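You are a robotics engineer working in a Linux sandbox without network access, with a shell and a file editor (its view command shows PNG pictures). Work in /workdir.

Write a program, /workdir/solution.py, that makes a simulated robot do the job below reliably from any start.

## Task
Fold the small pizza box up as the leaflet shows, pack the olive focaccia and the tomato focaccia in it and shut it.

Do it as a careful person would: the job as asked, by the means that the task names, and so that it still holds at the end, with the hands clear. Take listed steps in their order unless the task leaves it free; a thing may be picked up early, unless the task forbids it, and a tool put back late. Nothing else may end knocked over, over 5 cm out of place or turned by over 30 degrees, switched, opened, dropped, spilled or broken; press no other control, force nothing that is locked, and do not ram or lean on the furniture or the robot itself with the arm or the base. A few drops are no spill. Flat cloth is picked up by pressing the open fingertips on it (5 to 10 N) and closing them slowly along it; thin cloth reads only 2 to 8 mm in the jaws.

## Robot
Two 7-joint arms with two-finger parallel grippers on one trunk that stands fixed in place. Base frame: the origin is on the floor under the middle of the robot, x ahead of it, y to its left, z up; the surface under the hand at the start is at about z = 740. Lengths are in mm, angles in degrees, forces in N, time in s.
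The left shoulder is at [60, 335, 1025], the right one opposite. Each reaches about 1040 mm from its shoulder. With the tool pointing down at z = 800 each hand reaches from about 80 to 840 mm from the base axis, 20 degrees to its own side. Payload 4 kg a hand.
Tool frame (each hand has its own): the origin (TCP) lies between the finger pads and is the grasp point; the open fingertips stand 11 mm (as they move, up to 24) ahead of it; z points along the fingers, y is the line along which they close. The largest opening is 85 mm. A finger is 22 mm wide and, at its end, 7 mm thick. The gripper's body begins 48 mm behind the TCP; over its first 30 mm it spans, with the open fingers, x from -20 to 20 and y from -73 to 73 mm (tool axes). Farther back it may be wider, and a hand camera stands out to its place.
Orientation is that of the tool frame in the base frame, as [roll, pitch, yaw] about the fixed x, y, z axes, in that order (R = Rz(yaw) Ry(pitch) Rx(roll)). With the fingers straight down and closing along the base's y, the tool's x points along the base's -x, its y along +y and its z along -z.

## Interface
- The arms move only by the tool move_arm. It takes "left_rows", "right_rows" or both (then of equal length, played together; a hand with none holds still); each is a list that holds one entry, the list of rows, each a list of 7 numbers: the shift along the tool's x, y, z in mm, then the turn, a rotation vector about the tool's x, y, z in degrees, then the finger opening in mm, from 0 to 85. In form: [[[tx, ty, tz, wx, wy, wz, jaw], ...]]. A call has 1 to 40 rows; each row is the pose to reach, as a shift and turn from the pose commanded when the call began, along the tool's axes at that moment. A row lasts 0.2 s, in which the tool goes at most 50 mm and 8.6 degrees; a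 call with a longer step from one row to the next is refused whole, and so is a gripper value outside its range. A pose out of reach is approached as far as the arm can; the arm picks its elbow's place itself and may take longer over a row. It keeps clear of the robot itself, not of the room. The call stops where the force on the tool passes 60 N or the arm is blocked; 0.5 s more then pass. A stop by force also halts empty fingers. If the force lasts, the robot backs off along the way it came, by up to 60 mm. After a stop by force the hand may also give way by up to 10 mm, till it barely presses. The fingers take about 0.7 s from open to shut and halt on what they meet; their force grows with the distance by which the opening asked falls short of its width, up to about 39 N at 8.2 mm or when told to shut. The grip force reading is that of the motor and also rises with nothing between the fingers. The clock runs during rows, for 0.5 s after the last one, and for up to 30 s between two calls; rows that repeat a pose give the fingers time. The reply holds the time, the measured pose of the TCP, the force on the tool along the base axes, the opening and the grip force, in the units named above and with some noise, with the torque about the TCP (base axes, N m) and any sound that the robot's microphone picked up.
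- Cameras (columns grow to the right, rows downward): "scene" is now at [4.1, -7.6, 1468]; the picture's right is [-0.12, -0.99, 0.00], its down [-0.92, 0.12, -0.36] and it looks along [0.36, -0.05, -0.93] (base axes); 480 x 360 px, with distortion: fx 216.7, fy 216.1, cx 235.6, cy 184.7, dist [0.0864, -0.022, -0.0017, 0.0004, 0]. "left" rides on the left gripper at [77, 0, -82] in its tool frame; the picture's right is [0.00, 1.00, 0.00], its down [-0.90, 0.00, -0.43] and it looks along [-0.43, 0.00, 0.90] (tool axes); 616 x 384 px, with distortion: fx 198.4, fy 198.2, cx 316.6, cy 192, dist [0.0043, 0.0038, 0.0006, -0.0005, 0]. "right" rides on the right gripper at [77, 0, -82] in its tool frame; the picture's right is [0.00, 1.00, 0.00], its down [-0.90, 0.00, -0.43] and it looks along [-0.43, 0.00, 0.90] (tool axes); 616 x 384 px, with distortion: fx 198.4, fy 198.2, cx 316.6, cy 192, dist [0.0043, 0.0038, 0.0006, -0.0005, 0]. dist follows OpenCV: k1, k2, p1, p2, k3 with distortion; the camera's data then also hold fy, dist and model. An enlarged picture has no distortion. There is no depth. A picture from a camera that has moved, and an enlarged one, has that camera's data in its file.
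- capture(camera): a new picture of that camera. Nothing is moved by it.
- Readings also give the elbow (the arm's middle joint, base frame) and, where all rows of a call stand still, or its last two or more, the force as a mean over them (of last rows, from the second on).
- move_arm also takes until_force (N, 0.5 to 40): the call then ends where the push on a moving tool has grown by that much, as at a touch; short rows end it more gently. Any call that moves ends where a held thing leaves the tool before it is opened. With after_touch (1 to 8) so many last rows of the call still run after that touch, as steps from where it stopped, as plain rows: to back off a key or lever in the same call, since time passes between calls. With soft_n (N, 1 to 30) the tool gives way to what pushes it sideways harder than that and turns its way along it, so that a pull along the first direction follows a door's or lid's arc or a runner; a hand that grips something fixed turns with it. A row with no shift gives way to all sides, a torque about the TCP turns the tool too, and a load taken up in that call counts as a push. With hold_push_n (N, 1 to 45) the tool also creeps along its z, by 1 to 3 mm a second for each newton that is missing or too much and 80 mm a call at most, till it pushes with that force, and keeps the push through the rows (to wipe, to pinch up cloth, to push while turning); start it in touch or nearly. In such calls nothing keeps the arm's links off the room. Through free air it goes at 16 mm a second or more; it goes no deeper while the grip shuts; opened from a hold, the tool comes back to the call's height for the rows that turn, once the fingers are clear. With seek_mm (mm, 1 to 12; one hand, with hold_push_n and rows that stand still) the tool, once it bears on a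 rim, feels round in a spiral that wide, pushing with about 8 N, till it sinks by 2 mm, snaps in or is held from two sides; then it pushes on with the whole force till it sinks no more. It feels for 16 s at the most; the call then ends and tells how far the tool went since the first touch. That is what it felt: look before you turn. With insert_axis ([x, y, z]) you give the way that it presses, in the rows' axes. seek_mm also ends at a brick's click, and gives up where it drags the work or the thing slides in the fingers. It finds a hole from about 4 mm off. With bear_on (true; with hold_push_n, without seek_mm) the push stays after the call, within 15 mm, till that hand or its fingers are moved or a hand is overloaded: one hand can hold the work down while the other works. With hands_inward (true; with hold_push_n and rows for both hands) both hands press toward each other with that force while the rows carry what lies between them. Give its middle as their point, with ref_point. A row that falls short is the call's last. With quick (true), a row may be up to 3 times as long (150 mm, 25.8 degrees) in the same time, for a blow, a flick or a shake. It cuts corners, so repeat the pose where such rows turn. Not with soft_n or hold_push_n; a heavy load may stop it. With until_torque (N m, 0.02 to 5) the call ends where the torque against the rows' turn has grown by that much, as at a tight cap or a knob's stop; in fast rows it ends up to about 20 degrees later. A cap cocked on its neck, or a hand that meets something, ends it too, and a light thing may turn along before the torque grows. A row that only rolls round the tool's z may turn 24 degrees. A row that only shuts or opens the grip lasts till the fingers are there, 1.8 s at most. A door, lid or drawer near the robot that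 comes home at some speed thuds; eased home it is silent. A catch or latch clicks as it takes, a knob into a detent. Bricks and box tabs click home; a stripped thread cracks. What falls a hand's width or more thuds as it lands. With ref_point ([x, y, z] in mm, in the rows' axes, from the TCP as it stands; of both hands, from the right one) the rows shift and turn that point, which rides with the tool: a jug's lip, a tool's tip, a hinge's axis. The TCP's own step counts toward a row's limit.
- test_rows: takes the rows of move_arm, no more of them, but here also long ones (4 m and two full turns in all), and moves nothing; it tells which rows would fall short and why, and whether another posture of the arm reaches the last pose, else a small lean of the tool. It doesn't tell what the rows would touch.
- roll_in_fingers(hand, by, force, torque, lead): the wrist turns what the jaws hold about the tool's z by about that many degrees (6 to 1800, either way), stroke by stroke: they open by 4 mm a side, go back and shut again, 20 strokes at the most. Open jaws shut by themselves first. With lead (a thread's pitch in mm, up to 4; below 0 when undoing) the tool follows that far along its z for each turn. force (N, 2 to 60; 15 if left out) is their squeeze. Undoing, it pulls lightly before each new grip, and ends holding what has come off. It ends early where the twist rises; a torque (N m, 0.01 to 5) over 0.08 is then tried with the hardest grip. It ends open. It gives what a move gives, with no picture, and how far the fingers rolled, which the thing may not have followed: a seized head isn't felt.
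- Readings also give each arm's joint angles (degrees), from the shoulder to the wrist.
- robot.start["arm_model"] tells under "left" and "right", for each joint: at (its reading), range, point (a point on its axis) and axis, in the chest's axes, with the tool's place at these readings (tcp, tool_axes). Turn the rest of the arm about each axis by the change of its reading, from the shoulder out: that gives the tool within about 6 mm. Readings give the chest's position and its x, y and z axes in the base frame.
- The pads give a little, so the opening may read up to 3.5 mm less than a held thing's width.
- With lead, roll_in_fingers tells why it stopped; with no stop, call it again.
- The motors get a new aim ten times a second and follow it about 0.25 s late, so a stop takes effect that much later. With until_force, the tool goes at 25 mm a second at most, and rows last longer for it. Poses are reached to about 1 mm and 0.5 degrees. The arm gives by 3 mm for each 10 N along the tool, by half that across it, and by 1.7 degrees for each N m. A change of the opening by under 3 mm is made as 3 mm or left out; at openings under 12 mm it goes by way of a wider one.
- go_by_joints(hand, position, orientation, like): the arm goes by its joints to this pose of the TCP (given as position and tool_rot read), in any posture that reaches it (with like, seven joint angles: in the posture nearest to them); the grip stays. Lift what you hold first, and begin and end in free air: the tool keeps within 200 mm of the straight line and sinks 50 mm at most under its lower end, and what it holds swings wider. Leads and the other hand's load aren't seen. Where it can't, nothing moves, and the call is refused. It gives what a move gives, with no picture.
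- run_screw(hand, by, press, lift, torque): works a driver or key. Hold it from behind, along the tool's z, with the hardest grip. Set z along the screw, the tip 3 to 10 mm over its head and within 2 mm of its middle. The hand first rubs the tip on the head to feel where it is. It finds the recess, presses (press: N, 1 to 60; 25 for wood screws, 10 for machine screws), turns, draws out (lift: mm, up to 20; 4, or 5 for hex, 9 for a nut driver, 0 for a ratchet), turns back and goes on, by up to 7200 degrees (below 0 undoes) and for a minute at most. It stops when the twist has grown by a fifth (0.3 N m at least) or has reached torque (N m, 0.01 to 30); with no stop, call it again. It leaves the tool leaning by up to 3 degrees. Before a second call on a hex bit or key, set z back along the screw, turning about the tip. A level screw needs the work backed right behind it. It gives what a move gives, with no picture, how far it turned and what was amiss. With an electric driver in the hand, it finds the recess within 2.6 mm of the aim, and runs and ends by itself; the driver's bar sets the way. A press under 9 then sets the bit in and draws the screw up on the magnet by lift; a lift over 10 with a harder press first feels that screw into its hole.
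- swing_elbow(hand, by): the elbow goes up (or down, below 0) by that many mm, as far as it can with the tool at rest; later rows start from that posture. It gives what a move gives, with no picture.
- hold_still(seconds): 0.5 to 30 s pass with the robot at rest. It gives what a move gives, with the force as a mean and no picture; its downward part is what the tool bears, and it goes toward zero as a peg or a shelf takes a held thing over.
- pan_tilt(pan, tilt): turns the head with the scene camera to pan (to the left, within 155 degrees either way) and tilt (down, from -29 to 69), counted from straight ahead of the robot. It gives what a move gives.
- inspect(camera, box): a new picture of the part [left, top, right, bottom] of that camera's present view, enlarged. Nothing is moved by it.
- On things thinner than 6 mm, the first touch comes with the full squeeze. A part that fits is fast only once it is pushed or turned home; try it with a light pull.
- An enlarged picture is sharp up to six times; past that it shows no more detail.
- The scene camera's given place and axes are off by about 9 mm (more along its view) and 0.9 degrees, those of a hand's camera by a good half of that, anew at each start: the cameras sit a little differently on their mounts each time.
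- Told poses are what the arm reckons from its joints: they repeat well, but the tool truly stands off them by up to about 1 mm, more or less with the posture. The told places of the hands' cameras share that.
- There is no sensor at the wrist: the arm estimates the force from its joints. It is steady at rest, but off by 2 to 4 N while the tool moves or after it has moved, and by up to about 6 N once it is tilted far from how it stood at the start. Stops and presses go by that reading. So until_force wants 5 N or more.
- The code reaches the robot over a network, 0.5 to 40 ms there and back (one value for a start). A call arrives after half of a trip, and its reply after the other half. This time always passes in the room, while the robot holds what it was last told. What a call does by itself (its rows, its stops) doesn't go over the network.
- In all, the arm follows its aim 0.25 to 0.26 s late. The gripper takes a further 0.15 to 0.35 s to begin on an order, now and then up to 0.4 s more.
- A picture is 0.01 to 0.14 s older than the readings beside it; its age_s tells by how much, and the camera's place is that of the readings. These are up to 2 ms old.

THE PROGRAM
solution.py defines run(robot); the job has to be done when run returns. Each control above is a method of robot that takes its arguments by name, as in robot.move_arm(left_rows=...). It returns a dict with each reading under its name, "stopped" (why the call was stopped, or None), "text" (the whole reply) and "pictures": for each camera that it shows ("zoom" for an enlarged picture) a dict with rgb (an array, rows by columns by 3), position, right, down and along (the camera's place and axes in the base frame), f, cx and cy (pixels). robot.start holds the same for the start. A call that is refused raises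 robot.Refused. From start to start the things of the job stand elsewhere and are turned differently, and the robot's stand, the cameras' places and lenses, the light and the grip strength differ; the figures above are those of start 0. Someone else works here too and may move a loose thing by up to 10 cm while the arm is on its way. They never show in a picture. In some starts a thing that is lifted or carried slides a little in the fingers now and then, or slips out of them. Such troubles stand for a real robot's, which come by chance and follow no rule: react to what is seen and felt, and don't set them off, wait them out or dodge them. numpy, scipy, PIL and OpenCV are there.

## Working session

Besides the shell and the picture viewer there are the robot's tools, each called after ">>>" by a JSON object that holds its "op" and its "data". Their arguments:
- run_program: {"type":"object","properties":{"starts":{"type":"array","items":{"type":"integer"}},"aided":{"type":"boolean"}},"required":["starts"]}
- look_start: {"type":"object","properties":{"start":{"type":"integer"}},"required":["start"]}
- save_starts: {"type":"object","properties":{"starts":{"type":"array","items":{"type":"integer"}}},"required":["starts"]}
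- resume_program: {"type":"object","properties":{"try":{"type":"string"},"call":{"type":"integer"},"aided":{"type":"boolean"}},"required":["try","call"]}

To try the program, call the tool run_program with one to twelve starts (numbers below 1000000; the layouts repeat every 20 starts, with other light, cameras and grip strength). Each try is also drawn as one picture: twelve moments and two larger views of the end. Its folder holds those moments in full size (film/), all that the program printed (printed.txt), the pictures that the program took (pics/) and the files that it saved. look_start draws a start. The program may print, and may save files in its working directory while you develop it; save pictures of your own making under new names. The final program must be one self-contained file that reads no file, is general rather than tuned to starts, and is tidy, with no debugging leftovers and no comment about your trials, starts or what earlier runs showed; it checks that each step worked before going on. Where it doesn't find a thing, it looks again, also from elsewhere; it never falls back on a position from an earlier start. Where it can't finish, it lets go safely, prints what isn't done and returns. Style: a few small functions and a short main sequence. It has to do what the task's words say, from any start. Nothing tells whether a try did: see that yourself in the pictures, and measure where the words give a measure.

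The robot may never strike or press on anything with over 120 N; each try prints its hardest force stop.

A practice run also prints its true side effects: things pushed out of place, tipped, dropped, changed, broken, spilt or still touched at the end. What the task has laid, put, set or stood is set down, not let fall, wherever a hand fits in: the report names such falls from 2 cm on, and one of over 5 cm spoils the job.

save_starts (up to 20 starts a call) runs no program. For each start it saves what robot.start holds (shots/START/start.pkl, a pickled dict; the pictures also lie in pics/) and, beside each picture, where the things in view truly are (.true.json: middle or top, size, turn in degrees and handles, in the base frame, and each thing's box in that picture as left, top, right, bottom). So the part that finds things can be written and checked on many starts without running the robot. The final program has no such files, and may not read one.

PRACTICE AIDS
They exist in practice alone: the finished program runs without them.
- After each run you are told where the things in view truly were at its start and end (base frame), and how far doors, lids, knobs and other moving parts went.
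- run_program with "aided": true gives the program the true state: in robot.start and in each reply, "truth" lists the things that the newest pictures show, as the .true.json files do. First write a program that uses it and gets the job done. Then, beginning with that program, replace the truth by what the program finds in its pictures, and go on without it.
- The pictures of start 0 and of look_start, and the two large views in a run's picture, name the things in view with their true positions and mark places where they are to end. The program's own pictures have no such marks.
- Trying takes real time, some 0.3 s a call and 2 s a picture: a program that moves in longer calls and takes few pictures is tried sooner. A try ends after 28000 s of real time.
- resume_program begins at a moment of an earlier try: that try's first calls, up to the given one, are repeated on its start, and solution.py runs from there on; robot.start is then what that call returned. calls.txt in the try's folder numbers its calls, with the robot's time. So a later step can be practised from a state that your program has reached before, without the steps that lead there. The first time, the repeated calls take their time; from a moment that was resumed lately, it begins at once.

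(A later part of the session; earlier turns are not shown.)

```bash
cd /workdir; cat src/g_pack.py; cat dev/hooks.py dev/build.sh dev/log.sh
```

```text
# ---------------------------------------------------------------- packing and shutting

BOARD = 9.
GRIP_HEIGHT = 7.
# This opening squeezes a focaccia enough to carry it and too little to dent it.
GRIP = 42.
SLOTS = (np.array([-33., 3.]), np.array([33., 3.]))


def across(frame, z, jaw):
    """The right hand across a focaccia, its fingertips z over the table, its camera turned ahead."""
    along = frame[:2, 1] * np.sign(frame[:2, 1] @ [cos(20), sin(20)])
    return with_jaw(tips_at(BASE, lean([1, 0], 0, along), GRIP, [*frame[:2, 3], TABLE + z]), jaw)


def within_box(job, frame):
    return place_of(np.linalg.inv(job.box) @ frame)


def in_box(job, frame):
    return np.all(abs(within_box(job, frame)[:2]) < 75)


def in_slot(job, frame, slot):
    x, y, yaw = within_box(job, frame)
    return np.all(abs([x, y] - slot) + abs(sin(yaw)) * np.array([55, 23]) < [14, 13])


def focaccia_near(view, top, point, reach):
    found = find_focaccias(view, TABLE + top, point, reach)
    return min(found, key=lambda frame: np.linalg.norm(frame[:2, 3] - point[:2]), default=None)


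def loose_focaccias(job, count):
    """So many focaccias outside the box, the olive one first."""
    def seen_by(camera, around, reach):
        return [frame for frame in find_focaccias(job.view(camera), TABLE + BOARD + FOCACCIA_HEIGHT, around, reach)
                if not in_box(job, frame) and depth_on_table(job.room.edge, frame[:3, 3]) > 0]

    glimpsed = [frame[:3, 3] for frame in seen_by('scene', apply(job.box, [150, 50, 0]), 420)]
    beside = apply(job.box, [(300, 70, 0), (200, 0, 0), (380, 0, 0), (300, 180, 0)])
    for around in [*glimpsed, *beside]:
        spot = [around[0] - 35, around[1], TABLE + 220]
        job.arms.move('right', [job.arms.lifted('right')] + [(pose(spot, lean([-1, 0], 25, [1, 0])), 85)] * 2)
        found = seen_by('right', around, 240)
        if len(found) == count:
            return found
    raise Snag('a focaccia is not found')


def pick(job, frame):
    """Take a focaccia by its sides; returns the waypoint of the grip."""
    arms, ground = job.arms, frame[2, 3] - TABLE - FOCACCIA_HEIGHT
    for _ in range(4):
        arms.move('right', [across(frame, 75, 85)] * 2)
        view, before = job.view('right'), frame
        frame = focaccia_near(view, ground + FOCACCIA_HEIGHT, frame[:3, 3], 170)
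        if frame is None:
            raise Snag('the focaccia is not where it was seen')
        beside = view.project(apply(frame, grid([-33, 33], [-45, -30, 30, 45], [-FOCACCIA_HEIGHT])))
        ground = CARD if in_box(job, frame) else BOARD * (np.median(sample(view.brown, beside)) > .25)
        if np.linalg.norm(before[:3, 3] - [*frame[:2, 3], TABLE + ground + FOCACCIA_HEIGHT]) < 5:
            break
    grip = across(frame, ground + GRIP_HEIGHT, GRIP)
    arms.move('right', [across(frame, 75, 57)] * 2 + [across(frame, 45, 57), with_jaw(grip, 57)], step=10)
    arms.move('right', [grip] * 5)
    return grip


def lay_down(job, waypoint):
    job.arms.move('right', [shifted(waypoint, [0, 0, 12])], step=15, carrying=True)
    job.arms.move('right', [shifted(waypoint, [0, 0, .5])], step=5)
    job.arms.move('right', [with_jaw(waypoint, 52)] * 4 + [with_jaw(shifted(waypoint, [0, 0, 90]), 52)], step=20)


def place(job, slot):
    """Carry the held focaccia low to the box and over its side, see how it sits in the fingers and lay it down."""
    arms, target = job.arms, job.box @ planar(*slot, 0)
    outside = job.box @ planar(min(160, within_box(job, arms.tool('right'))[0]), slot[1], 0)
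    arms.move('right', [arms.lifted('right', TABLE + 45 + tip(GRIP))], step=10, carrying=True)
    arms.move('right', [across(outside, 45, GRIP), across(outside, 68, GRIP)] + [across(target, 68, GRIP)] * 2,
              step=25, turn=6, carrying=True)
    tool = arms.tool('right')
    held = focaccia_near(job.view('right'), 68 + FOCACCIA_HEIGHT - GRIP_HEIGHT, tool[:3, 3], 90)
    if held is not None:
        target = pose([*np.clip(tool[:2, 3] - held[:2, 3], -25, 25), 0]) @ target
    arms.move('right', [across(target, 68, GRIP)], step=10, carrying=True)
    lay_down(job, across(target, CARD + GRIP_HEIGHT, GRIP))


def pack(job):
    """Lay the olive and then the tomato focaccia in the box; what has slipped astray is picked up again."""
    for _ in range(8):
        inside = [frame for frame in find_focaccias(job.view('right'), TABLE + CARD + FOCACCIA_HEIGHT, job.box[:3, 3], 120)
                  if in_box(job, frame)]
        free = [slot for slot in SLOTS if not any(in_slot(job, frame, slot) for frame in inside)]
        if not free:
            return
        astray = [frame for frame in inside if not any(in_slot(job, frame, slot) for slot in SLOTS)]
        grip = None
        try:
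            grip = pick(job, (astray or loose_focaccias(job, 2 - len(inside)))[0])
            place(job, free[0])
        except Snag as snag:
            print(f'Packing: {snag}')
            if grip and 'held thing left' not in str(snag):
                job.arms.move('right', [job.arms.lifted('right', TABLE + 85), shifted(grip, [0, 0, 60])], step=20)
                lay_down(job, grip)
            job.arms.let_go()
        job.look()
    raise Snag('the focaccias are not both in the box')


def back_finger(job, point, degrees):
    """The open left hand behind the lid, the pad of its far finger at a point."""
    return pad_at(job.box, lean([0, 1], degrees, [-1, 0]), 85, point, [0, 1])


def lower_lid(job):
    """Push the lid over from behind, until its wings are inside the sides and the fingers straddle the back wall."""
    arms, first = job.arms, min(job.folds['back wall'] + job.folds['lid'] - 8, 50)

    def near_finger(point, degrees):
        rotation = lean([0, 1], degrees, [-1, 0])
        return tips_at(job.box, rotation, 85, point, (0, -49.5 * np.sign(rotation[1, 1])))

    def behind(wall, lid, degrees, gap=6, above=-18):
        return near_finger(lid_point(wall, lid, 153) + [0, gap, above], degrees)

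    def on_wall(z, y=-79):
        return tips_at(job.box, lean([4, 1], 60, [-4, -1]), 0, [68, y, 49 + z], (-11, 0))

    arms.move('left', [arms.lifted('left', TABLE + 260)])
    job.hold_down('right', on_wall, 20, 'left', lambda z: behind(first, 8, -12, 45, 80))
    arms.move('left', [behind(first, 8, 0, 45)])
    arms.move('left', [behind(first, 8, 0), behind(58, 12, 3), behind(70, 17, 8), behind(80, 22, 12)], step=15)
    for wall, lid, degrees in ((84, 32, 16), (85, 42, 20), (85, 52, 22), (85, 60, 24)):
        arms.move('left', [near_finger(lid_point(wall, lid, 132, -2), degrees)], step=10)
        if arms.force('left')[2] > 12:
            raise Snag('a wing of the lid sits on a side')
    arms.move('left', [near_finger(lid_point(85, 62, 76, -2), 33), back_finger(job, [0, 97, 40], 33),
                       back_finger(job, [0, 82, 40], 32)], step=10)
    arms.move('right', [on_wall(14), on_wall(18, -124), tips_at(job.box, lean([4, 1], 20, [-4, -1]), 0, [60, -145, 90])],
              step=25)


def tuck_flap(job):
    """Push the flap in behind the front wall while the left hand bears the lid down, then press the lid home."""
    arms = job.arms

    def pusher(y, z):
        return tips_at(job.box, lean([3, -1], 19, [0, -1]), 0, [20, y, z], (-11, 0))

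    arms.move('right', [pusher(-125, 85)], step=25)
    arms.move('right', [pusher(-100, 84), pusher(-88, 78), pusher(-78, 70), pusher(-68, 64), pusher(-56, 61)], step=6)
    for degrees, y in ((27, -60), (22, -63), (17, -66), (12, -68), (7, -69)):
        arms.go({'left': [back_finger(job, [0, 82, 40], degrees)], 'right': [pusher(y, 61)]}, turn=2.5)
    arms.move('right', [pusher(-90, 64), pusher(-90, 110)], step=15)
    arms.go({'left': [back_finger(job, [0, 90, 40], 20), back_finger(job, [0, 100, 140], 20)],
             'right': [pusher(-35, 110), pusher(-35, 70)]}, step=20)
    arms.move('right', [pusher(-35, 44)], step=5)
    arms.move('right', [pusher(-35, 120)], step=10)


def shut(job):
    lower_lid(job)
    tuck_flap(job)


# ---------------------------------------------------------------- the job

def fold(job, step, arguments, usual, least):
    """Repeat a step until its creases, which it brings to about the usual angles, are seen at the least ones."""
    for _ in range(4):
        try:
            step(job, *arguments)
        except Snag as snag:
            print(f'{step.__name__}: {snag}')
            job.arms.let_go()
        job.look(usual)
        if all(job.folds[name] >= angle for name, angle in zip(usual, least)):
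            return
    raise Snag(f'{step.__name__} did not take')


def fold_tray(job):
    for s, side in SIDE.items():
        fold(job, fold_side, [s], {f'{side} side': 86, f'{side} front ear': -18, f'{side} back ear': -18}, [77])
    for s, side in SIDE.items():
        fold(job, fold_ears, [s], {f'{side} front ear': 74, f'{side} back ear': 74, f'{side} side': 82}, [50, 50])
    fold(job, curl_front, [], {'inner wall': 86}, [62])
    fold(job, fold_front, [], {'front wall': 90}, [78])
    job.folds.update(dict.fromkeys(('front wall', 'left side', 'right side'), 90))


def fold_lid(job):
    for s, side in SIDE.items():
        fold(job, fold_wing, [s], {f'{side} lid wing': 100}, [92])
    fold(job, fold_flap, [], {'lid flap': 56}, [36])
    fold(job, raise_back, [], {'back wall': 42, 'lid': 8, 'lid flap': 44}, [22])


def run(robot):
    job = Job(robot)
    try:
        survey(job, find_blank(job))
        make_room(job, side_work(), drag_blank)
        fold_tray(job)
        make_room(job, lid_work(), carry_tray)
        fold_lid(job)
        pack(job)
        fold(job, shut, [], {'back wall': 87, 'lid': 94, 'lid flap': 86}, [78, 84])
    except (Snag, robot.Refused) as snag:
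        job.arms.let_go()
        print(f'Not done: {snag}')


# ======================= DEV HOOKS
import sys, time, pickle, base64, traceback
class Tap:
    def __init__(s, robot):
        s.robot, s.start, s.Refused, s.n, s.truth, s.said, s.t, s.job = robot, robot.start, robot.Refused, 0, {}, {}, 0, None
        s.sw = [99, 99]; s.f = open('log.txt', 'w'); s.note(robot.start)
    def note(s, r):
        for t in r.get('truth') or []: s.truth[t['name'].replace('small pizza box ', '')] = t
        s.t = r.get('time_s', s.t)
    def out(s, text): s.f.write(text.replace(', ', ',') + '\n'); s.f.flush()
    def changes(s):
        now = {}
        for n, t in sorted(s.truth.items()):
            if 'now' in t: now[short(n)] = round(t['now'])
            elif 'centre' in t and 'shirt' not in n:
                now[n.replace('small pizza ', '').replace('pizza box ', '').replace('focaccia', '').strip()[:5]] = (*[round(v) for v in t['centre']], round(t['yaw']), *([t['tilt']] if t.get('tilt') else []))
        old, s.said = s.said, now
        return ' '.join(f'{k}={v}' for k, v in now.items() if old.get(k, 0) != v)
    def __getattr__(s, name):
        def call(**kw):
            s.n += 1
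            r = getattr(s.robot, name)(**kw); s.note(r)
            if name in ('move_arm', 'hold_still', 'swing_elbow', 'go_by_joints'):
                f = sys._getframe(1)
                while f.f_code.co_name in ('send', 'go', 'move', 'wait', 'send_logged'): f = f.f_back
                line = f'{s.n} {f.f_code.co_name}:{f.f_lineno} ' + s.changes()
                sw = [swivel(r, h) for h in HANDS]
                if np.abs(np.subtract(sw, s.sw)).max() > 7: line += f' E{sw}'; s.sw = sw
                for h in HANDS:
                    F = np.array(r[h + '_contact_force'])
                    if np.abs(F).max() > 2.5: line += f' |{h[0]}F{F.round().astype(int).tolist()}'
                    if r[h + '_grasp_force'] > 1 and r[h + '_opening'] > 2: line += f" |{h[0]}G{r[h + '_opening']:.1f}/{r[h + '_grasp_force']:.0f}"
                extra = [l[:150] for l in r['text'].split('\n') if l and not l.startswith(("stops so far", 'time_s', 'left_', 'right_', 'chest', 'head pan', 'left joints allow', 'right joints allow')) and 'cx and cy' not in l]
                s.out(line + (' TEXT ' + ' / '.join(extra) if extra else ''))
            return r
        return call
def swivel(r, h):
    R = Rotation.from_euler('xyz', r[h + '_tool_rot'], degrees=True).as_matrix()
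    a = unit(np.array(r[h + '_position']) - 310 * R[:, 2] - SHOULDER[h]); e = np.array(r[h + '_elbow']) - SHOULDER[h]
    out = unit(np.cross([0, 0, 1], a)) * (1 if h == 'left' else -1)
    return round(np.degrees(np.arctan2(e @ out, e @ unit([0, 0, 1] - a * a[2]))))
def short(n): return ''.join(w[0] for w in n.split()).upper()
def report(job, tag):
    tap = job.robot; t = tap.truth.get('small pizza box')
    line = f'{tap.n} == {tag} t={tap.t:.0f} box={place_of(job.box).round(1).tolist()}'
    if t and tap.start.get('truth'):
        e = place_of(np.linalg.inv(planar(*t['centre'][:2], t['yaw'])) @ job.box)
        line += f' err={e.round(1).tolist()} ' + ' '.join(f"{short(n)}={v:.0f}/{tap.truth[n]['now']:.0f}" for n, v in job.folds.items() if n in tap.truth and abs(v - tap.truth[n]['now']) > 3)
    else: line += ' ' + ' '.join(f'{short(n)}={v:.0f}' for n, v in job.folds.items())
    tap.out(line + f' share={LAST.get("share", 0):.2f}')
    state = {k: v for k, v in vars(job).items() if k not in ('robot', 'arms', 'room')}
    pickle.dump({'n': tap.n, 'state': state, 'goal': job.arms.goal, 'room': job.room and vars(job.room)}, open(f'state_{tap.n}.pkl', 'wb'))
LAST = {}
def wrap(name, after):
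    fn = globals()[name]
    def w(*a, **k):
        r = fn(*a, **k); after(r, *a); return r
    w.__name__ = name; globals()[name] = w
wrap('fit_box', lambda r, *a: LAST.update(share=r[2]))
wrap('find_blank', lambda r, job: report(job, 'blank'))
wrap('survey', lambda r, job, views: job.robot.out(f"survey edge={place_of(job.room.edge).round().tolist()} leaflet={None if job.room.leaflet is None else place_of(job.room.leaflet @ pose([210, 0, 0])).round().tolist()} true={[place_of(planar(*t['centre'][:2], t['yaw']) @ pose([210, -96.5, 0])).round().tolist() for n, t in job.robot.truth.items() if 'leaflet' in n]}"))
wrap('drag_blank', lambda r, job, place: job.robot.out(f'wanted {place.round().tolist()}'))
wrap('find_focaccias', lambda r, *a: LAST['tap'].out(f"{LAST['tap'].n} foc {[place_of(f).round(1).tolist() for f in r]}"))
_look = Job.look
def look(job, *a, **k):
    try: _look(job, *a, **k)
    finally: report(job, 'look')
Job.look = look
_fold, _pack = fold, pack
def fold(job, step, a, *rest):
    job.robot.out(f'{job.robot.n} ## {step.__name__} {a}')
    if step.__name__ == STOP: raise Snag('dev stop')
    return _fold(job, step, a, *rest)
def pack(job):
    job.robot.out(f'{job.robot.n} ## pack')
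    if STOP == 'pack': raise Snag('dev stop')
    return _pack(job)
_print = print
def print(*a):
    _print(*a); LAST['tap'].out('PRINT ' + ' '.join(map(str, a)))
def restore(robot):
    robot.start = {**robot.robot.hold_still(seconds=.5), 'truth': True}
    RESUME = min(RESUMES, key=lambda d: np.linalg.norm(d['goal']['left'][0][:3, 3] - robot.start['left_position']))
    robot.n = RESUME['n'] + 1
    for h in HANDS: robot.note(robot.robot.capture(camera=h)); robot.n += 1
    job = Job(robot); vars(job).update(RESUME['state']); job.arms.goal = RESUME['goal']
    job.room = Room.__new__(Room); vars(job.room).update(RESUME['room'] or {})
    return job
_run = run
def run(robot):
    LAST['tap'] = tap = Tap(robot)
    try:
        if 'main' in globals(): main(restore(tap) if RESUMES else Job(tap))
        else: _run(tap)
    except Exception:
        tap.out(traceback.format_exc()); _print(traceback.format_exc()[-300:])
#!/bin/bash
# dev/build.sh [extra.py]   env: STOP=step  R="rundir:call rundir:call"  FINAL=1
cd /workdir
cat src/*.py > solution.py
if [ -z "$FINAL" ]; then
python3 - "$R" "$STOP" >> solution.py <<'Q'
import sys,glob,base64,zlib,pickle,numpy as np
print(f'STOP = {sys.argv[2]!r}')
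states=[pickle.load(open('/workdir/runs/{}/state_{}.pkl'.format(*r.split(':')),'rb')) for r in sys.argv[1].split()]
for d in states:
    if d['room'] and d['room']['distance'] is not None: d['room']['distance']=np.minimum(d['room']['distance'],200).astype(np.uint8).astype(np.float32)
print(f'import pickle, zlib, base64\nRESUMES = pickle.loads(zlib.decompress(base64.b64decode({base64.b64encode(zlib.compress(pickle.dumps(states)))!r})))')
Q
cat dev/hooks.py "$@" >> solution.py
fi
python3 -m py_compile solution.py && wc -l solution.py
#!/bin/bash
# dev/log.sh RUN_start FROM_PATTERN NLINES
grep -A ${3:-40} -m1 -- "$2" /workdir/runs/$1/log.txt | sed 's/ |[lr]G[0-9./]*\( |\|$\)/\1/g; s/hand out of reach,approached as far as the arm can: row [0-9]*//; s/; the commanded pose is now the measured one//; s/views_from_above/look/; s/(1 is at the shoulder)//' | grep -vE '^[0-9]+ [a-z_]+:[0-9]+ *$' | cut -c1-${4:-170}
```

```bash
cd /workdir; dev/log.sh 048_start35 "## pack" 140 200; ls runs/048_start35 runs/048_start35/film
```

```text
274 ## pack
275 foc []
276 foc [[387.2,-220.5,158.5],[467.5,-247.1,162.6]]
277 loose_focaccias:982  E[52,-17]
278 foc [[397.6,-224.3,159.3],[247.7,-273.7,180.0],[475.4,-250.6,163.2]]
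279 pick:993  E[52,40]
280 foc [[399.8,-222.1,159.0],[276.2,-340.3,178.6],[477.4,-247.9,162.9]]
282 pick:1004 olive=(400,-223,758,-21) TEXT stopped in row 5 (right hand): the held thing left the tool
283 pick:1004 olive=(399,-224,758,-21)
284 place:1018 olive=(400,-223,788,-21)
285 place:1019 olive=(367,75,810,-90) E[52,31]
286 foc [[368.4,72.6,91.2]]
287 place:1025 olive=(367,79,811,-90)
288 lay_down:1009 olive=(366,78,764,-90)
289 lay_down:1010 olive=(366,78,753,-90)
290 lay_down:1011 olive=(366,78,752,-90)
291 look:666  E[52,64]
293 spread:227  E[50,48]
295 == look t=572 box=[365.5,42.6,-89.7] err=[-0.6,-0.5,-0.7] BW=35/40 L=6/-0 LF=43/48 IW=90/93 WT=90/86 LLW=96/99 share=0.64
296 foc [[367.7,74.8,90.0]]
297 foc [[467.6,-246.9,162.7]]
298 loose_focaccias:982  E[50,4]
299 foc [[477.8,-250.2,163.3]]
300 pick:993  E[51,37]
301 foc [[479.6,-247.8,163.0]]
303 pick:1004 tomat=(479,-250,758,-17) TEXT stopped in row 5 (right hand): the held thing left the tool
304 pick:1004 tomat=(479,-251,758,-17)
305 place:1018 tomat=(479,-251,788,-17) |rF[1,0,-4]
306 place:1019 tomat=(365,10,810,-89) E[51,21]
307 foc [[367.5,10.0,90.0]]
308 place:1025 tomat=(366,10,810,-89)
309 lay_down:1009 tomat=(367,10,765,-89)
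310 lay_down:1010 tomat=(367,10,753,-89)
311 lay_down:1011 tomat=(367,10,752,-89)
312 look:666  E[50,53]
314 spread:227  E[50,42]
316 == look t=601 box=[365.4,42.4,-89.7] err=[-0.4,-0.6,-0.7] BW=34/40 L=6/-0 LF=43/48 IW=90/93 WT=90/86 LLW=95/99 RLW=96/99 share=0.63
317 foc [[367.6,74.7,90.0],[367.6,8.7,90.0]]
317 ## shut []
319 hold_down:682  E[14,66]
321 press:296 olive=(366,78,753,-90) box=(366,42,742,-89) tomat=(367,10,753,-89) |rF[2,2,22]
322 press:300  |rF[2,2,21]
323 press:300  |rF[2,0,20]
324 lower_lid:1073 box=(366,42,741,-89) tomat=(367,10,752,-89) |rF[2,0,20]
325 lower_lid:1074 BW=91 L=8 olive=(366,78,754,-90,1) box=(366,42,743,-89,1) tomat=(366,10,754,-89,1) |rF[0,0,21]
326 lower_lid:1076 L=23 |rF[2,0,21]
327 lower_lid:1076 L=34 |rF[2,0,21]
328 lower_lid:1076 L=45 olive=(366,78,753,-90,1) box=(366,42,742,-89,1) tomat=(366,10,753,-89,1) |rF[2,0,20]
329 lower_lid:1076 L=53 olive=(366,78,753,-90) box=(366,42,742,-89) tomat=(366,10,753,-89) |rF[2,0,20]
330 lower_lid:1079 LBE=95 L=64 olive=(366,79,754,-90,1) box=(366,42,743,-89,1) tomat=(366,10,754,-89,1) |lF[5,0,0] |rF[2,-1,22]
331 lower_lid:1081 olive=(363,78,752,-89) box=(363,42,741,-88) tomat=(364,10,752,-89) E[16,20]
333 tuck_flap:1093 BW=87 LBE=94 L=65 LF=111 |lF[3,0,4] |rF[-3,2,-3]
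334 tuck_flap:1095 BW=89 L=69 LF=114
335 tuck_flap:1095 BW=88 L=75 LF=111 tomat=(364,9,752,-89) |lF[1,0,4]
336 tuck_flap:1095 L=79 LF=108 tomat=(365,10,752,-88) |lF[3,0,6] |rF[-4,0,0]
337 tuck_flap:1095 BW=87 LBE=93 L=85 LF=96 RBE=93 |lF[4,-1,4] |rF[-5,0,0]
338 tuck_flap:1095 BW=88 LBE=90 L=91 LF=88 olive=(359,78,752,-89) RBE=90 box=(359,42,741,-88) tomat=(361,10,752,-88) TEXT stopped in row 2 (left hand): the held thing left the tool
339 tuck_flap:1095 L=92
342 tuck_flap:1099 LS=90 L=94 LF=86 RS=90 |rF[-2,-4,11]
344 look:666  E[41,27]
345 look:666  E[53,26]
347 spread:227  E[53,41]
349 == look t=655 box=[361.9,43.2,-88.4] err=[-1.1,3.0,-0.4] BW=91/88 L=99/94 LBE=95/90 RBE=93/90 IW=90/93 WT=90/86 LLW=95/99 RLW=96/99 share=0.69
runs/048_start35:
calls.txt
film
film.png
log.txt
pics
printed.txt
solution.py
state_115.pkl
state_133.pkl
state_15.pkl
state_168.pkl
state_178.pkl
state_198.pkl
state_218.pkl
state_236.pkl
state_24.pkl
state_257.pkl
state_274.pkl
state_295.pkl
state_316.pkl
state_349.pkl
state_44.pkl
state_61.pkl
state_81.pkl
state_98.pkl

runs/048_start35/film:
00_0s.png
01_25s.png
02_56s.png
03_84s.png
04_130s.png
05_166s.png
06_238s.png
07_296s.png
08_411s.png
09_509s.png
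10_607s.png
11_655s.png
```

```bash
cd /workdir; for s in 35 22 24 26 29 30 32 37; do echo "=== $s"; grep -A70 "## pack" runs/048_start$s/log.txt | grep -E "pick|place|lay_down|PRINT|let_go" | cut -c1-190; done
```

```text
=== 35
279 pick:993  E[52,40]
281 pick:1003 
282 pick:1004 olive=(400,-223,758,-21) TEXT stopped in row 5 (right hand): the held thing left the tool; the commanded pose is now the measured one
283 pick:1004 olive=(399,-224,758,-21)
284 place:1018 olive=(400,-223,788,-21)
285 place:1019 olive=(367,75,810,-90) E[52,31]
287 place:1025 olive=(367,79,811,-90)
288 lay_down:1009 olive=(366,78,764,-90)
289 lay_down:1010 olive=(366,78,753,-90) |rG42.3/1
290 lay_down:1011 olive=(366,78,752,-90)
300 pick:993  E[51,37]
302 pick:1003 
303 pick:1004 tomat=(479,-250,758,-17) TEXT stopped in row 5 (right hand): the held thing left the tool; the commanded pose is now the measured one
304 pick:1004 tomat=(479,-251,758,-17)
305 place:1018 tomat=(479,-251,788,-17) |rF[1,0,-4]
306 place:1019 tomat=(365,10,810,-89) E[51,21]
308 place:1025 tomat=(366,10,810,-89)
309 lay_down:1009 tomat=(367,10,765,-89) |rG42.7/1
310 lay_down:1010 tomat=(367,10,753,-89)
311 lay_down:1011 tomat=(367,10,752,-89)
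=== 22
271 pick:993  E[47,20]
273 pick:1003 
274 pick:1004 olive=(431,-183,758,34) |rG43.2/3
275 place:1018 olive=(431,-183,788,34) |rG43.2/2
276 place:1019 olive=(395,171,810,91) E[47,38] |rG43.2/2
278 place:1025 olive=(393,173,810,91) |rG43.2/2
279 lay_down:1009 olive=(393,174,764,91) |rG43.2/2
280 lay_down:1010 olive=(393,174,753,91) |rG43.2/2
281 lay_down:1011 olive=(393,174,752,91)
291 pick:993  E[47,22]
293 pick:1003 
294 pick:1004 tomat=(498,-133,758,39) |rG43.2/2
295 place:1018 tomat=(499,-134,788,38) |rG43.2/2
296 place:1019 tomat=(398,105,810,91) E[47,34] |rG43.2/2
298 place:1025 tomat=(396,107,811,91) |rG43.2/2
299 lay_down:1009 tomat=(396,107,764,91) |rG43.2/3
300 lay_down:1010 tomat=(396,107,753,91) |rG43.2/2
301 lay_down:1011 tomat=(395,107,752,91)
=== 24
334 pick:993  E[46,45]
336 pick:1003 
337 pick:1004  |rG43.5/3
338 place:1018 olive=(572,-169,788,166) |rG43.2/2
339 place:1019 olive=(397,172,810,89) E[46,30] |rG43.2/3
341 place:1025 olive=(393,171,809,89) |rG43.2/2
342 lay_down:1009 olive=(391,170,764,89) |rG43.2/3
343 lay_down:1010 olive=(392,171,752,89) |rG43.2/2
344 lay_down:1011 
354 pick:993  E[46,44]
356 pick:1003 
357 pick:1004 tomat=(489,-151,758,169) |rG42.9/2
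358 place:1018 tomat=(490,-151,788,169) |rG42.9/2
359 place:1019 tomat=(397,106,810,91) E[46,29] |rG42.9/2
361 place:1025  |rG42.9/2
362 lay_down:1009 tomat=(397,106,765,91) |rG42.9/2
363 lay_down:1010 tomat=(397,106,753,91) |rG42.9/3
364 lay_down:1011 tomat=(397,106,752,91)
=== 26
282 pick:993 olive=(371,19,758,-87) E[29,31] |lF[0,-4,0]
284 pick:993  |lF[1,-4,0]
286 pick:1003 tomat=(391,-37,757,-83,1) |lF[1,-4,0] |rF[0,0,9] |rG58.0/2
287 pick:1004 board=(387,4,744,-85) olive=(371,19,758,-88) tomat=(393,-49,758,-82) |lF[1,-4,0] |rF[0,1,3] |rG43.2/3
288 place:1018 olive=(371,18,785,-88) |lF[1,-4,0] |rG42.8/2
289 place:1019 olive=(366,257,809,-89) |lF[0,-4,1] |rG42.8/2
291 place:1025 olive=(365,259,809,-89) |lF[0,-4,1] |rG42.8/2
292 lay_down:1009 olive=(366,259,763,-89) |lF[0,-4,1] |rG42.8/2
293 lay_down:1010 olive=(365,259,752,-89) |lF[0,-4,1] |rG42.8/2
294 lay_down:1011  |lF[0,-4,1]
304 pick:993  E[29,29] |lF[-1,-3,1]
306 pick:1003  |lF[0,-4,1]
307 pick:1004 tomat=(392,-53,758,-83) |lF[0,-4,1] |rG42.0/2
308 place:1018 tomat=(392,-52,787,-83) |lF[-1,-3,2] |rG42.0/4
309 place:1019 tomat=(367,188,810,-89) |lF[-1,-3,1] |rG42.0/3
311 place:1025 tomat=(367,190,810,-89) |lF[-1,-3,1] |rG42.0/3
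312 lay_down:1009 tomat=(367,190,764,-89) |lF[-1,-3,1] |rG42.0/3
313 lay_down:1010 tomat=(367,190,752,-89) |lF[-1,-3,1] |rG42.0/3
314 lay_down:1011 tomat=(368,190,752,-89) |lF[-1,-3,1]
=== 29
299 pick:993  E[33,38]
301 pick:1003 
302 pick:1004 olive=(585,-71,758,74) |rG42.9/2
303 place:1018 olive=(585,-70,770,74,1) TEXT stopped in row 3 (right hand): the held thing left the tool; the commanded pose is now the measured one
PRINT Packing: stopped in row 3 (right hand): the held thing left the tool; the commanded pose is now the measured one
304 let_go:287 olive=(585,-70,758,74)
305 let_go:287 
315 pick:993  E[34,35]
317 pick:993 
319 pick:1003 
320 pick:1004 olive=(585,-73,758,74)
321 place:1018 olive=(585,-72,780,74,1) |rG42.4/1 TEXT stopped in row 3 (right hand): the held thing left the tool; the commanded pose is now the measured one
PRINT Packing: stopped in row 3 (right hand): the held thing left the tool; the commanded pose is now the measured one
322 let_go:287 olive=(585,-72,758,73)
323 let_go:287  |lF[-3,0,-2]
333 pick:993  E[33,31]
335 pick:1003 
336 pick:1004 olive=(585,-74,758,73) TEXT stopped in row 5 (right hand): the held thing left the tool; the commanded pose is now the measured one
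337 pick:1004 olive=(585,-75,759,73)
338 place:1018 olive=(585,-74,787,73) |rG42.9/1
339 place:1019 olive=(422,289,810,78)
341 place:1025 olive=(422,291,810,78) E[33,39] |rG42.9/1
342 lay_down:1009 olive=(422,292,766,78) |rG42.9/1
343 lay_down:1010 olive=(422,291,754,78) |rG42.9/1
344 lay_down:1011 olive=(422,291,752,78) E[33,50]
354 pick:993  E[33,45] |lF[-3,-1,-2]
356 pick:1003  |lF[-3,-1,-2]
357 pick:1004 tomat=(606,11,758,78) |rG42.4/2
358 place:1018 tomat=(606,10,787,78) |rG42.4/2
359 place:1019 tomat=(408,224,806,79) |rG42.4/2
361 place:1025 tomat=(406,227,806,79) |rG42.4/2
362 lay_down:1009 tomat=(406,227,761,78) |rG42.4/1
363 lay_down:1010 tomat=(406,227,752,79) |rF[0,0,3] |rG42.4/3 TEXT stopped in row 3 (right hand): the held thing left the tool; the commanded pose is now the measured one
364 lay_down:1010  |rG42.4/2
365 lay_down:1011 tomat=(406,228,752,78)
=== 30
262 pick:993  E[45,17]
264 pick:1003 
265 pick:1004  |rG43.2/2
266 place:1018 olive=(531,-168,788,-136) |rG42.8/2
267 place:1019 olive=(384,126,811,-90) E[45,27] |rG43.2/2
269 place:1025 olive=(385,128,811,-90) |rG42.8/2
270 lay_down:1009 olive=(385,128,764,-90) |rG43.2/2
271 lay_down:1010 olive=(385,129,753,-90) |rG42.8/2
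272 lay_down:1011 olive=(385,129,752,-90)
282 pick:993  E[44,20]
284 pick:1003 
285 pick:1004 tomat=(473,-229,758,-131) |rG42.4/2
286 place:1018 tomat=(473,-229,787,-131) |rG42.4/2
287 place:1019 tomat=(418,-131,756,-105,6) TEXT stopped in row 9 (right hand): the held thing left the tool; the commanded pose is now the measured one
PRINT Packing: stopped in row 9 (right hand): the held thing left the tool; the commanded pose is now the measured one
288 let_go:287 
289 let_go:287 
299 pick:993  E[44,21]
301 pick:993 
303 pick:993 
305 pick:1003 
306 pick:1004 tomat=(418,-132,756,-104,6) |rG43.2/2
307 place:1018 tomat=(418,-133,793,-104,6) |rG43.2/2
308 place:1019 tomat=(386,59,816,-90,6) |rG43.2/2
310 place:1025 tomat=(386,60,816,-90,6) |rG43.2/2
311 lay_down:1009 tomat=(386,60,770,-90,6) |rG43.2/2
312 lay_down:1010 tomat=(386,61,758,-90,6) |rG43.2/2
313 lay_down:1011 tomat=(387,61,752,-89)
=== 32
263 pick:993 
265 pick:1003 
266 pick:1004 olive=(613,-158,758,-135) |rG42.9/2
267 place:1018 olive=(614,-159,788,-135) |rF[-3,0,0] |rG42.9/2
268 place:1019 olive=(410,117,810,-78) E[54,34] |rG42.9/2
270 place:1025 olive=(408,118,810,-78) |rF[-3,0,0] |rG42.9/2
271 lay_down:1009 olive=(408,118,764,-78) |rG42.9/2
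272 lay_down:1010 olive=(408,117,753,-78) |rG42.9/2
273 lay_down:1011 olive=(408,117,752,-78)
283 pick:993  E[53,24]
285 pick:1003 
286 pick:1004 tomat=(559,-219,758,-131) |rG42.2/2
287 place:1018 tomat=(558,-219,788,-131) |rG42.2/2
288 place:1019 tomat=(424,52,811,-77) E[53,33] |rG42.2/2
290 place:1025  |rG42.2/3
291 lay_down:1009 tomat=(424,52,765,-77) |rG42.2/3
292 lay_down:1010 tomat=(424,52,753,-77) |rG42.2/3
293 lay_down:1011 tomat=(424,52,752,-77)
=== 37
264 pick:993  E[44,36] |rF[-1,-3,-1]
266 pick:1003  |rF[0,-3,-2]
267 pick:1004 olive=(550,-166,758,119) |rF[0,-3,0] |rG43.5/2
268 place:1018 olive=(549,-167,787,119) |rG43.5/2
269 place:1019 olive=(401,184,810,94) |lF[-1,-2,-3] |rF[1,-3,-2] |rG43.5/2
271 place:1025 olive=(398,187,811,94) |lF[-1,-2,-3] |rG43.5/2
272 lay_down:1009 olive=(398,187,764,94) |lF[-1,-2,-3] |rG43.5/2
273 lay_down:1010 olive=(398,187,753,94) |lF[-1,-2,-3] |rF[0,-3,-1] |rG43.5/2
274 lay_down:1011 olive=(398,187,752,93) |lF[-1,-2,-3] |rF[1,-1,-4]
284 pick:993  E[44,36] |lF[-1,-2,-3]
286 pick:993  |lF[-1,-2,-3]
PRINT Packing: the focaccia is not where it was seen
288 let_go:287  |lF[0,-2,-6]
289 let_go:287  |lF[0,-2,-6] |rF[1,-2,-3]
299 pick:993  E[43,36] |lF[-2,-3,-1] |rF[2,-1,-4]
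PRINT Packing: the focaccia is not where it was seen
301 let_go:287  |lF[-3,-3,-1] |rF[1,0,-3]
302 let_go:287  |rF[1,0,-3]
312 pick:993  E[42,37] |lF[-1,-2,-3] |rF[2,-2,-3]
314 pick:1003  |lF[-1,-2,-3]
315 pick:1004 tomat=(507,-95,758,124) |lF[-1,-2,-3] |rG43.2/1
316 place:1018 tomat=(507,-95,788,124) |lF[-2,-2,-3] |rF[2,2,-3] |rG42.9/2
317 place:1019 tomat=(399,118,810,90) |lF[0,-3,-2] |rF[1,-2,-3] |rG42.9/1
319 place:1025 tomat=(397,121,810,90) |lF[0,-3,-2] |rF[1,-1,-4] |rG42.9/1
320 lay_down:1009 tomat=(398,121,764,90) |lF[0,-3,-2] |rF[2,-2,-3] |rG42.9/2
321 lay_down:1010 tomat=(398,121,753,90) |lF[0,-3,-3] |rG42.9/2
322 lay_down:1011 tomat=(398,121,752,90) |lF[0,-3,-2] |rF[0,-1,-3]
```

```bash
cd /workdir; cat runs/048_start35/printed.txt; sed -n 278,292p runs/048_start35/calls.txt | cut -c1-250; ls runs/048_start35/pics | tail -30
```

```text
278 545.3 s capture
279 548.4 s move_arm
280 548.4 s capture
281 550.7 s move_arm
282 552.8 s move_arm
283 553.6 s move_arm
284 554.7 s move_arm
285 559.6 s move_arm
286 559.6 s capture
287 560.4 s move_arm
288 561.9 s move_arm
289 563.0 s move_arm
290 565.9 s move_arm
291 569.2 s move_arm
292 570.0 s go_by_joints
319_right.json
319_right.png
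321_right.json
321_right.png
327_right.json
327_right.png
336_left.json
336_left.png
337_right.json
337_right.png
338_right.json
338_right.png
339_scene.json
339_scene.png
341_right.json
341_right.png
343_right.json
343_right.png
349_right.json
349_right.png
357_left.json
357_left.png
358_right.json
358_right.png
359_right.json
359_right.png
392_left.json
392_left.png
393_right.json
393_right.png
```

```bash
cd /workdir; grep -nE "olive|tomat|board|##|==|wanted|survey" runs/048_start35/log.txt | cut -c1-220 | head -70
```

```text
1:1 unwind:219 board=(439,-236,744,-18) olive=(399,-223,758,-20) box=(499,70,741,-122) tomat=(478,-249,758,-16) E[25,43]
9:15 == blank t=32 box=[499.5,70.2,-123.0] err=[-0.4,0.3,-1.0]  share=0.94
10:survey edge=[276.0,0.0,-1.0] leaflet=[569.0,282.0,-93.0] true=[]
14:wanted [492.0,24.0,-94.0]
18:24 == look t=44 box=[494.4,25.2,-95.1] err=[-0.2,0.3,-0.1]  share=0.99
19:24 ## fold_side [-1]
38:44 == look t=88 box=[494.2,25.5,-95.1] err=[-0.5,0.2,-1.1]  share=0.98
54:61 == look t=124 box=[494.1,25.0,-95.0] err=[-1.1,1.0,-1.0]  share=0.95
55:61 ## fold_side [1]
74:81 == look t=167 box=[493.9,25.2,-94.9] err=[-0.3,0.9,-0.9]  share=0.82
75:81 ## fold_ears [-1]
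91:98 == look t=204 box=[493.1,24.3,-94.9] err=[-0.3,0.0,-0.9] LFE=71/75 LBE=78/74 share=0.83
92:98 ## fold_ears [1]
108:115 == look t=241 box=[493.0,25.0,-94.9] err=[-1.1,0.9,-0.9] LFE=70/75 LBE=77/74 RBE=80/77 share=0.98
109:115 ## curl_front []
126:133 == look t=276 box=[490.5,25.9,-95.0] err=[-0.9,0.4,-1.0] LFE=70/74 LBE=76/73 RBE=80/77 share=1.00
127:133 ## fold_front []
161:168 == look t=327 box=[488.5,26.5,-95.2] err=[-0.5,0.5,-0.2] LBE=77/73 RBE=81/77 share=0.97
169:178 == look t=341 box=[373.6,47.6,-90.6] err=[-0.6,0.6,-0.6] RBE=81/76 IW=90/93 WT=90/86 share=0.73
170:178 ## fold_wing [-1]
189:198 == look t=382 box=[372.7,47.2,-90.7] err=[-0.2,0.7,-0.7] RBE=81/76 IW=90/93 WT=90/86 share=0.76
190:198 ## fold_wing [1]
209:218 == look t=423 box=[371.2,47.5,-90.7] err=[-0.5,0.2,-0.7] RBE=81/76 IW=90/93 WT=90/86 share=0.72
210:218 ## fold_flap []
227:236 == look t=458 box=[370.0,45.0,-90.2] err=[-0.0,1.0,-0.2] LBE=76/73 RBE=82/76 IW=90/93 WT=90/86 share=0.75
228:236 ## raise_back []
248:257 == look t=503 box=[368.7,44.7,-90.1] err=[0.3,-0.3,-1.1] IW=90/93 WT=90/86 share=0.74
264:274 == look t=540 box=[365.6,42.3,-89.7] err=[-0.3,-0.4,-0.7] BW=35/40 L=5/-0 LF=44/48 IW=90/93 WT=90/86 share=0.65
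265:274 ## pack
273:282 pick:1004 olive=(400,-223,758,-21) TEXT stopped in row 5 (right hand): the held thing left the tool; the commanded pose is now the measured one
274:283 pick:1004 olive=(399,-224,758,-21)
275:284 place:1018 olive=(400,-223,788,-21)
276:285 place:1019 olive=(367,75,810,-90) E[52,31]
278:287 place:1025 olive=(367,79,811,-90)
279:288 lay_down:1009 olive=(366,78,764,-90)
280:289 lay_down:1010 olive=(366,78,753,-90) |rG42.3/1
281:290 lay_down:1011 olive=(366,78,752,-90)
285:295 == look t=572 box=[365.5,42.6,-89.7] err=[-0.6,-0.5,-0.7] BW=35/40 L=6/-0 LF=43/48 IW=90/93 WT=90/86 LLW=96/99 share=0.64
293:303 pick:1004 tomat=(479,-250,758,-17) TEXT stopped in row 5 (right hand): the held thing left the tool; the commanded pose is now the measured one
294:304 pick:1004 tomat=(479,-251,758,-17)
295:305 place:1018 tomat=(479,-251,788,-17) |rF[1,0,-4]
296:306 place:1019 tomat=(365,10,810,-89) E[51,21]
298:308 place:1025 tomat=(366,10,810,-89)
299:309 lay_down:1009 tomat=(367,10,765,-89) |rG42.7/1
300:310 lay_down:1010 tomat=(367,10,753,-89)
301:311 lay_down:1011 tomat=(367,10,752,-89)
305:316 == look t=601 box=[365.4,42.4,-89.7] err=[-0.4,-0.6,-0.7] BW=34/40 L=6/-0 LF=43/48 IW=90/93 WT=90/86 LLW=95/99 RLW=96/99 share=0.63
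307:317 ## shut []
311:321 press:296 olive=(366,78,753,-90) box=(366,42,742,-89) tomat=(367,10,753,-89) |rF[2,2,22]
314:324 lower_lid:1073 box=(366,42,741,-89) tomat=(367,10,752,-89) |rF[2,0,20]
315:325 lower_lid:1074 BW=91 L=8 olive=(366,78,754,-90,1) box=(366,42,743,-89,1) tomat=(366,10,754,-89,1) |rF[0,0,21]
318:328 lower_lid:1076 L=45 olive=(366,78,753,-90,1) box=(366,42,742,-89,1) tomat=(366,10,753,-89,1) |rF[2,0,20]
319:329 lower_lid:1076 L=53 olive=(366,78,753,-90) box=(366,42,742,-89) tomat=(366,10,753,-89) |rF[2,0,20]
320:330 lower_lid:1079 LBE=95 L=64 olive=(366,79,754,-90,1) box=(366,42,743,-89,1) tomat=(366,10,754,-89,1) |lF[5,0,0] |rF[2,-1,22]
321:331 lower_lid:1081 olive=(363,78,752,-89) box=(363,42,741,-88) tomat=(364,10,752,-89) E[16,20]
325:335 tuck_flap:1095 BW=88 L=75 LF=111 tomat=(364,9,752,-89) |lF[1,0,4] |lG86.4/2
326:336 tuck_flap:1095 L=79 LF=108 tomat=(365,10,752,-88) |lF[3,0,6] |lG86.8/3 |rF[-4,0,0]
328:338 tuck_flap:1095 BW=88 LBE=90 L=91 LF=88 olive=(359,78,752,-89) RBE=90 box=(359,42,741,-88) tomat=(361,10,752,-88) TEXT stopped in row 2 (left hand): the held thing left the tool; the commanded pose is now the meas
338:349 == look t=655 box=[361.9,43.2,-88.4] err=[-1.1,3.0,-0.4] BW=91/88 L=99/94 LBE=95/90 RBE=93/90 IW=90/93 WT=90/86 LLW=95/99 RLW=96/99 share=0.69
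```

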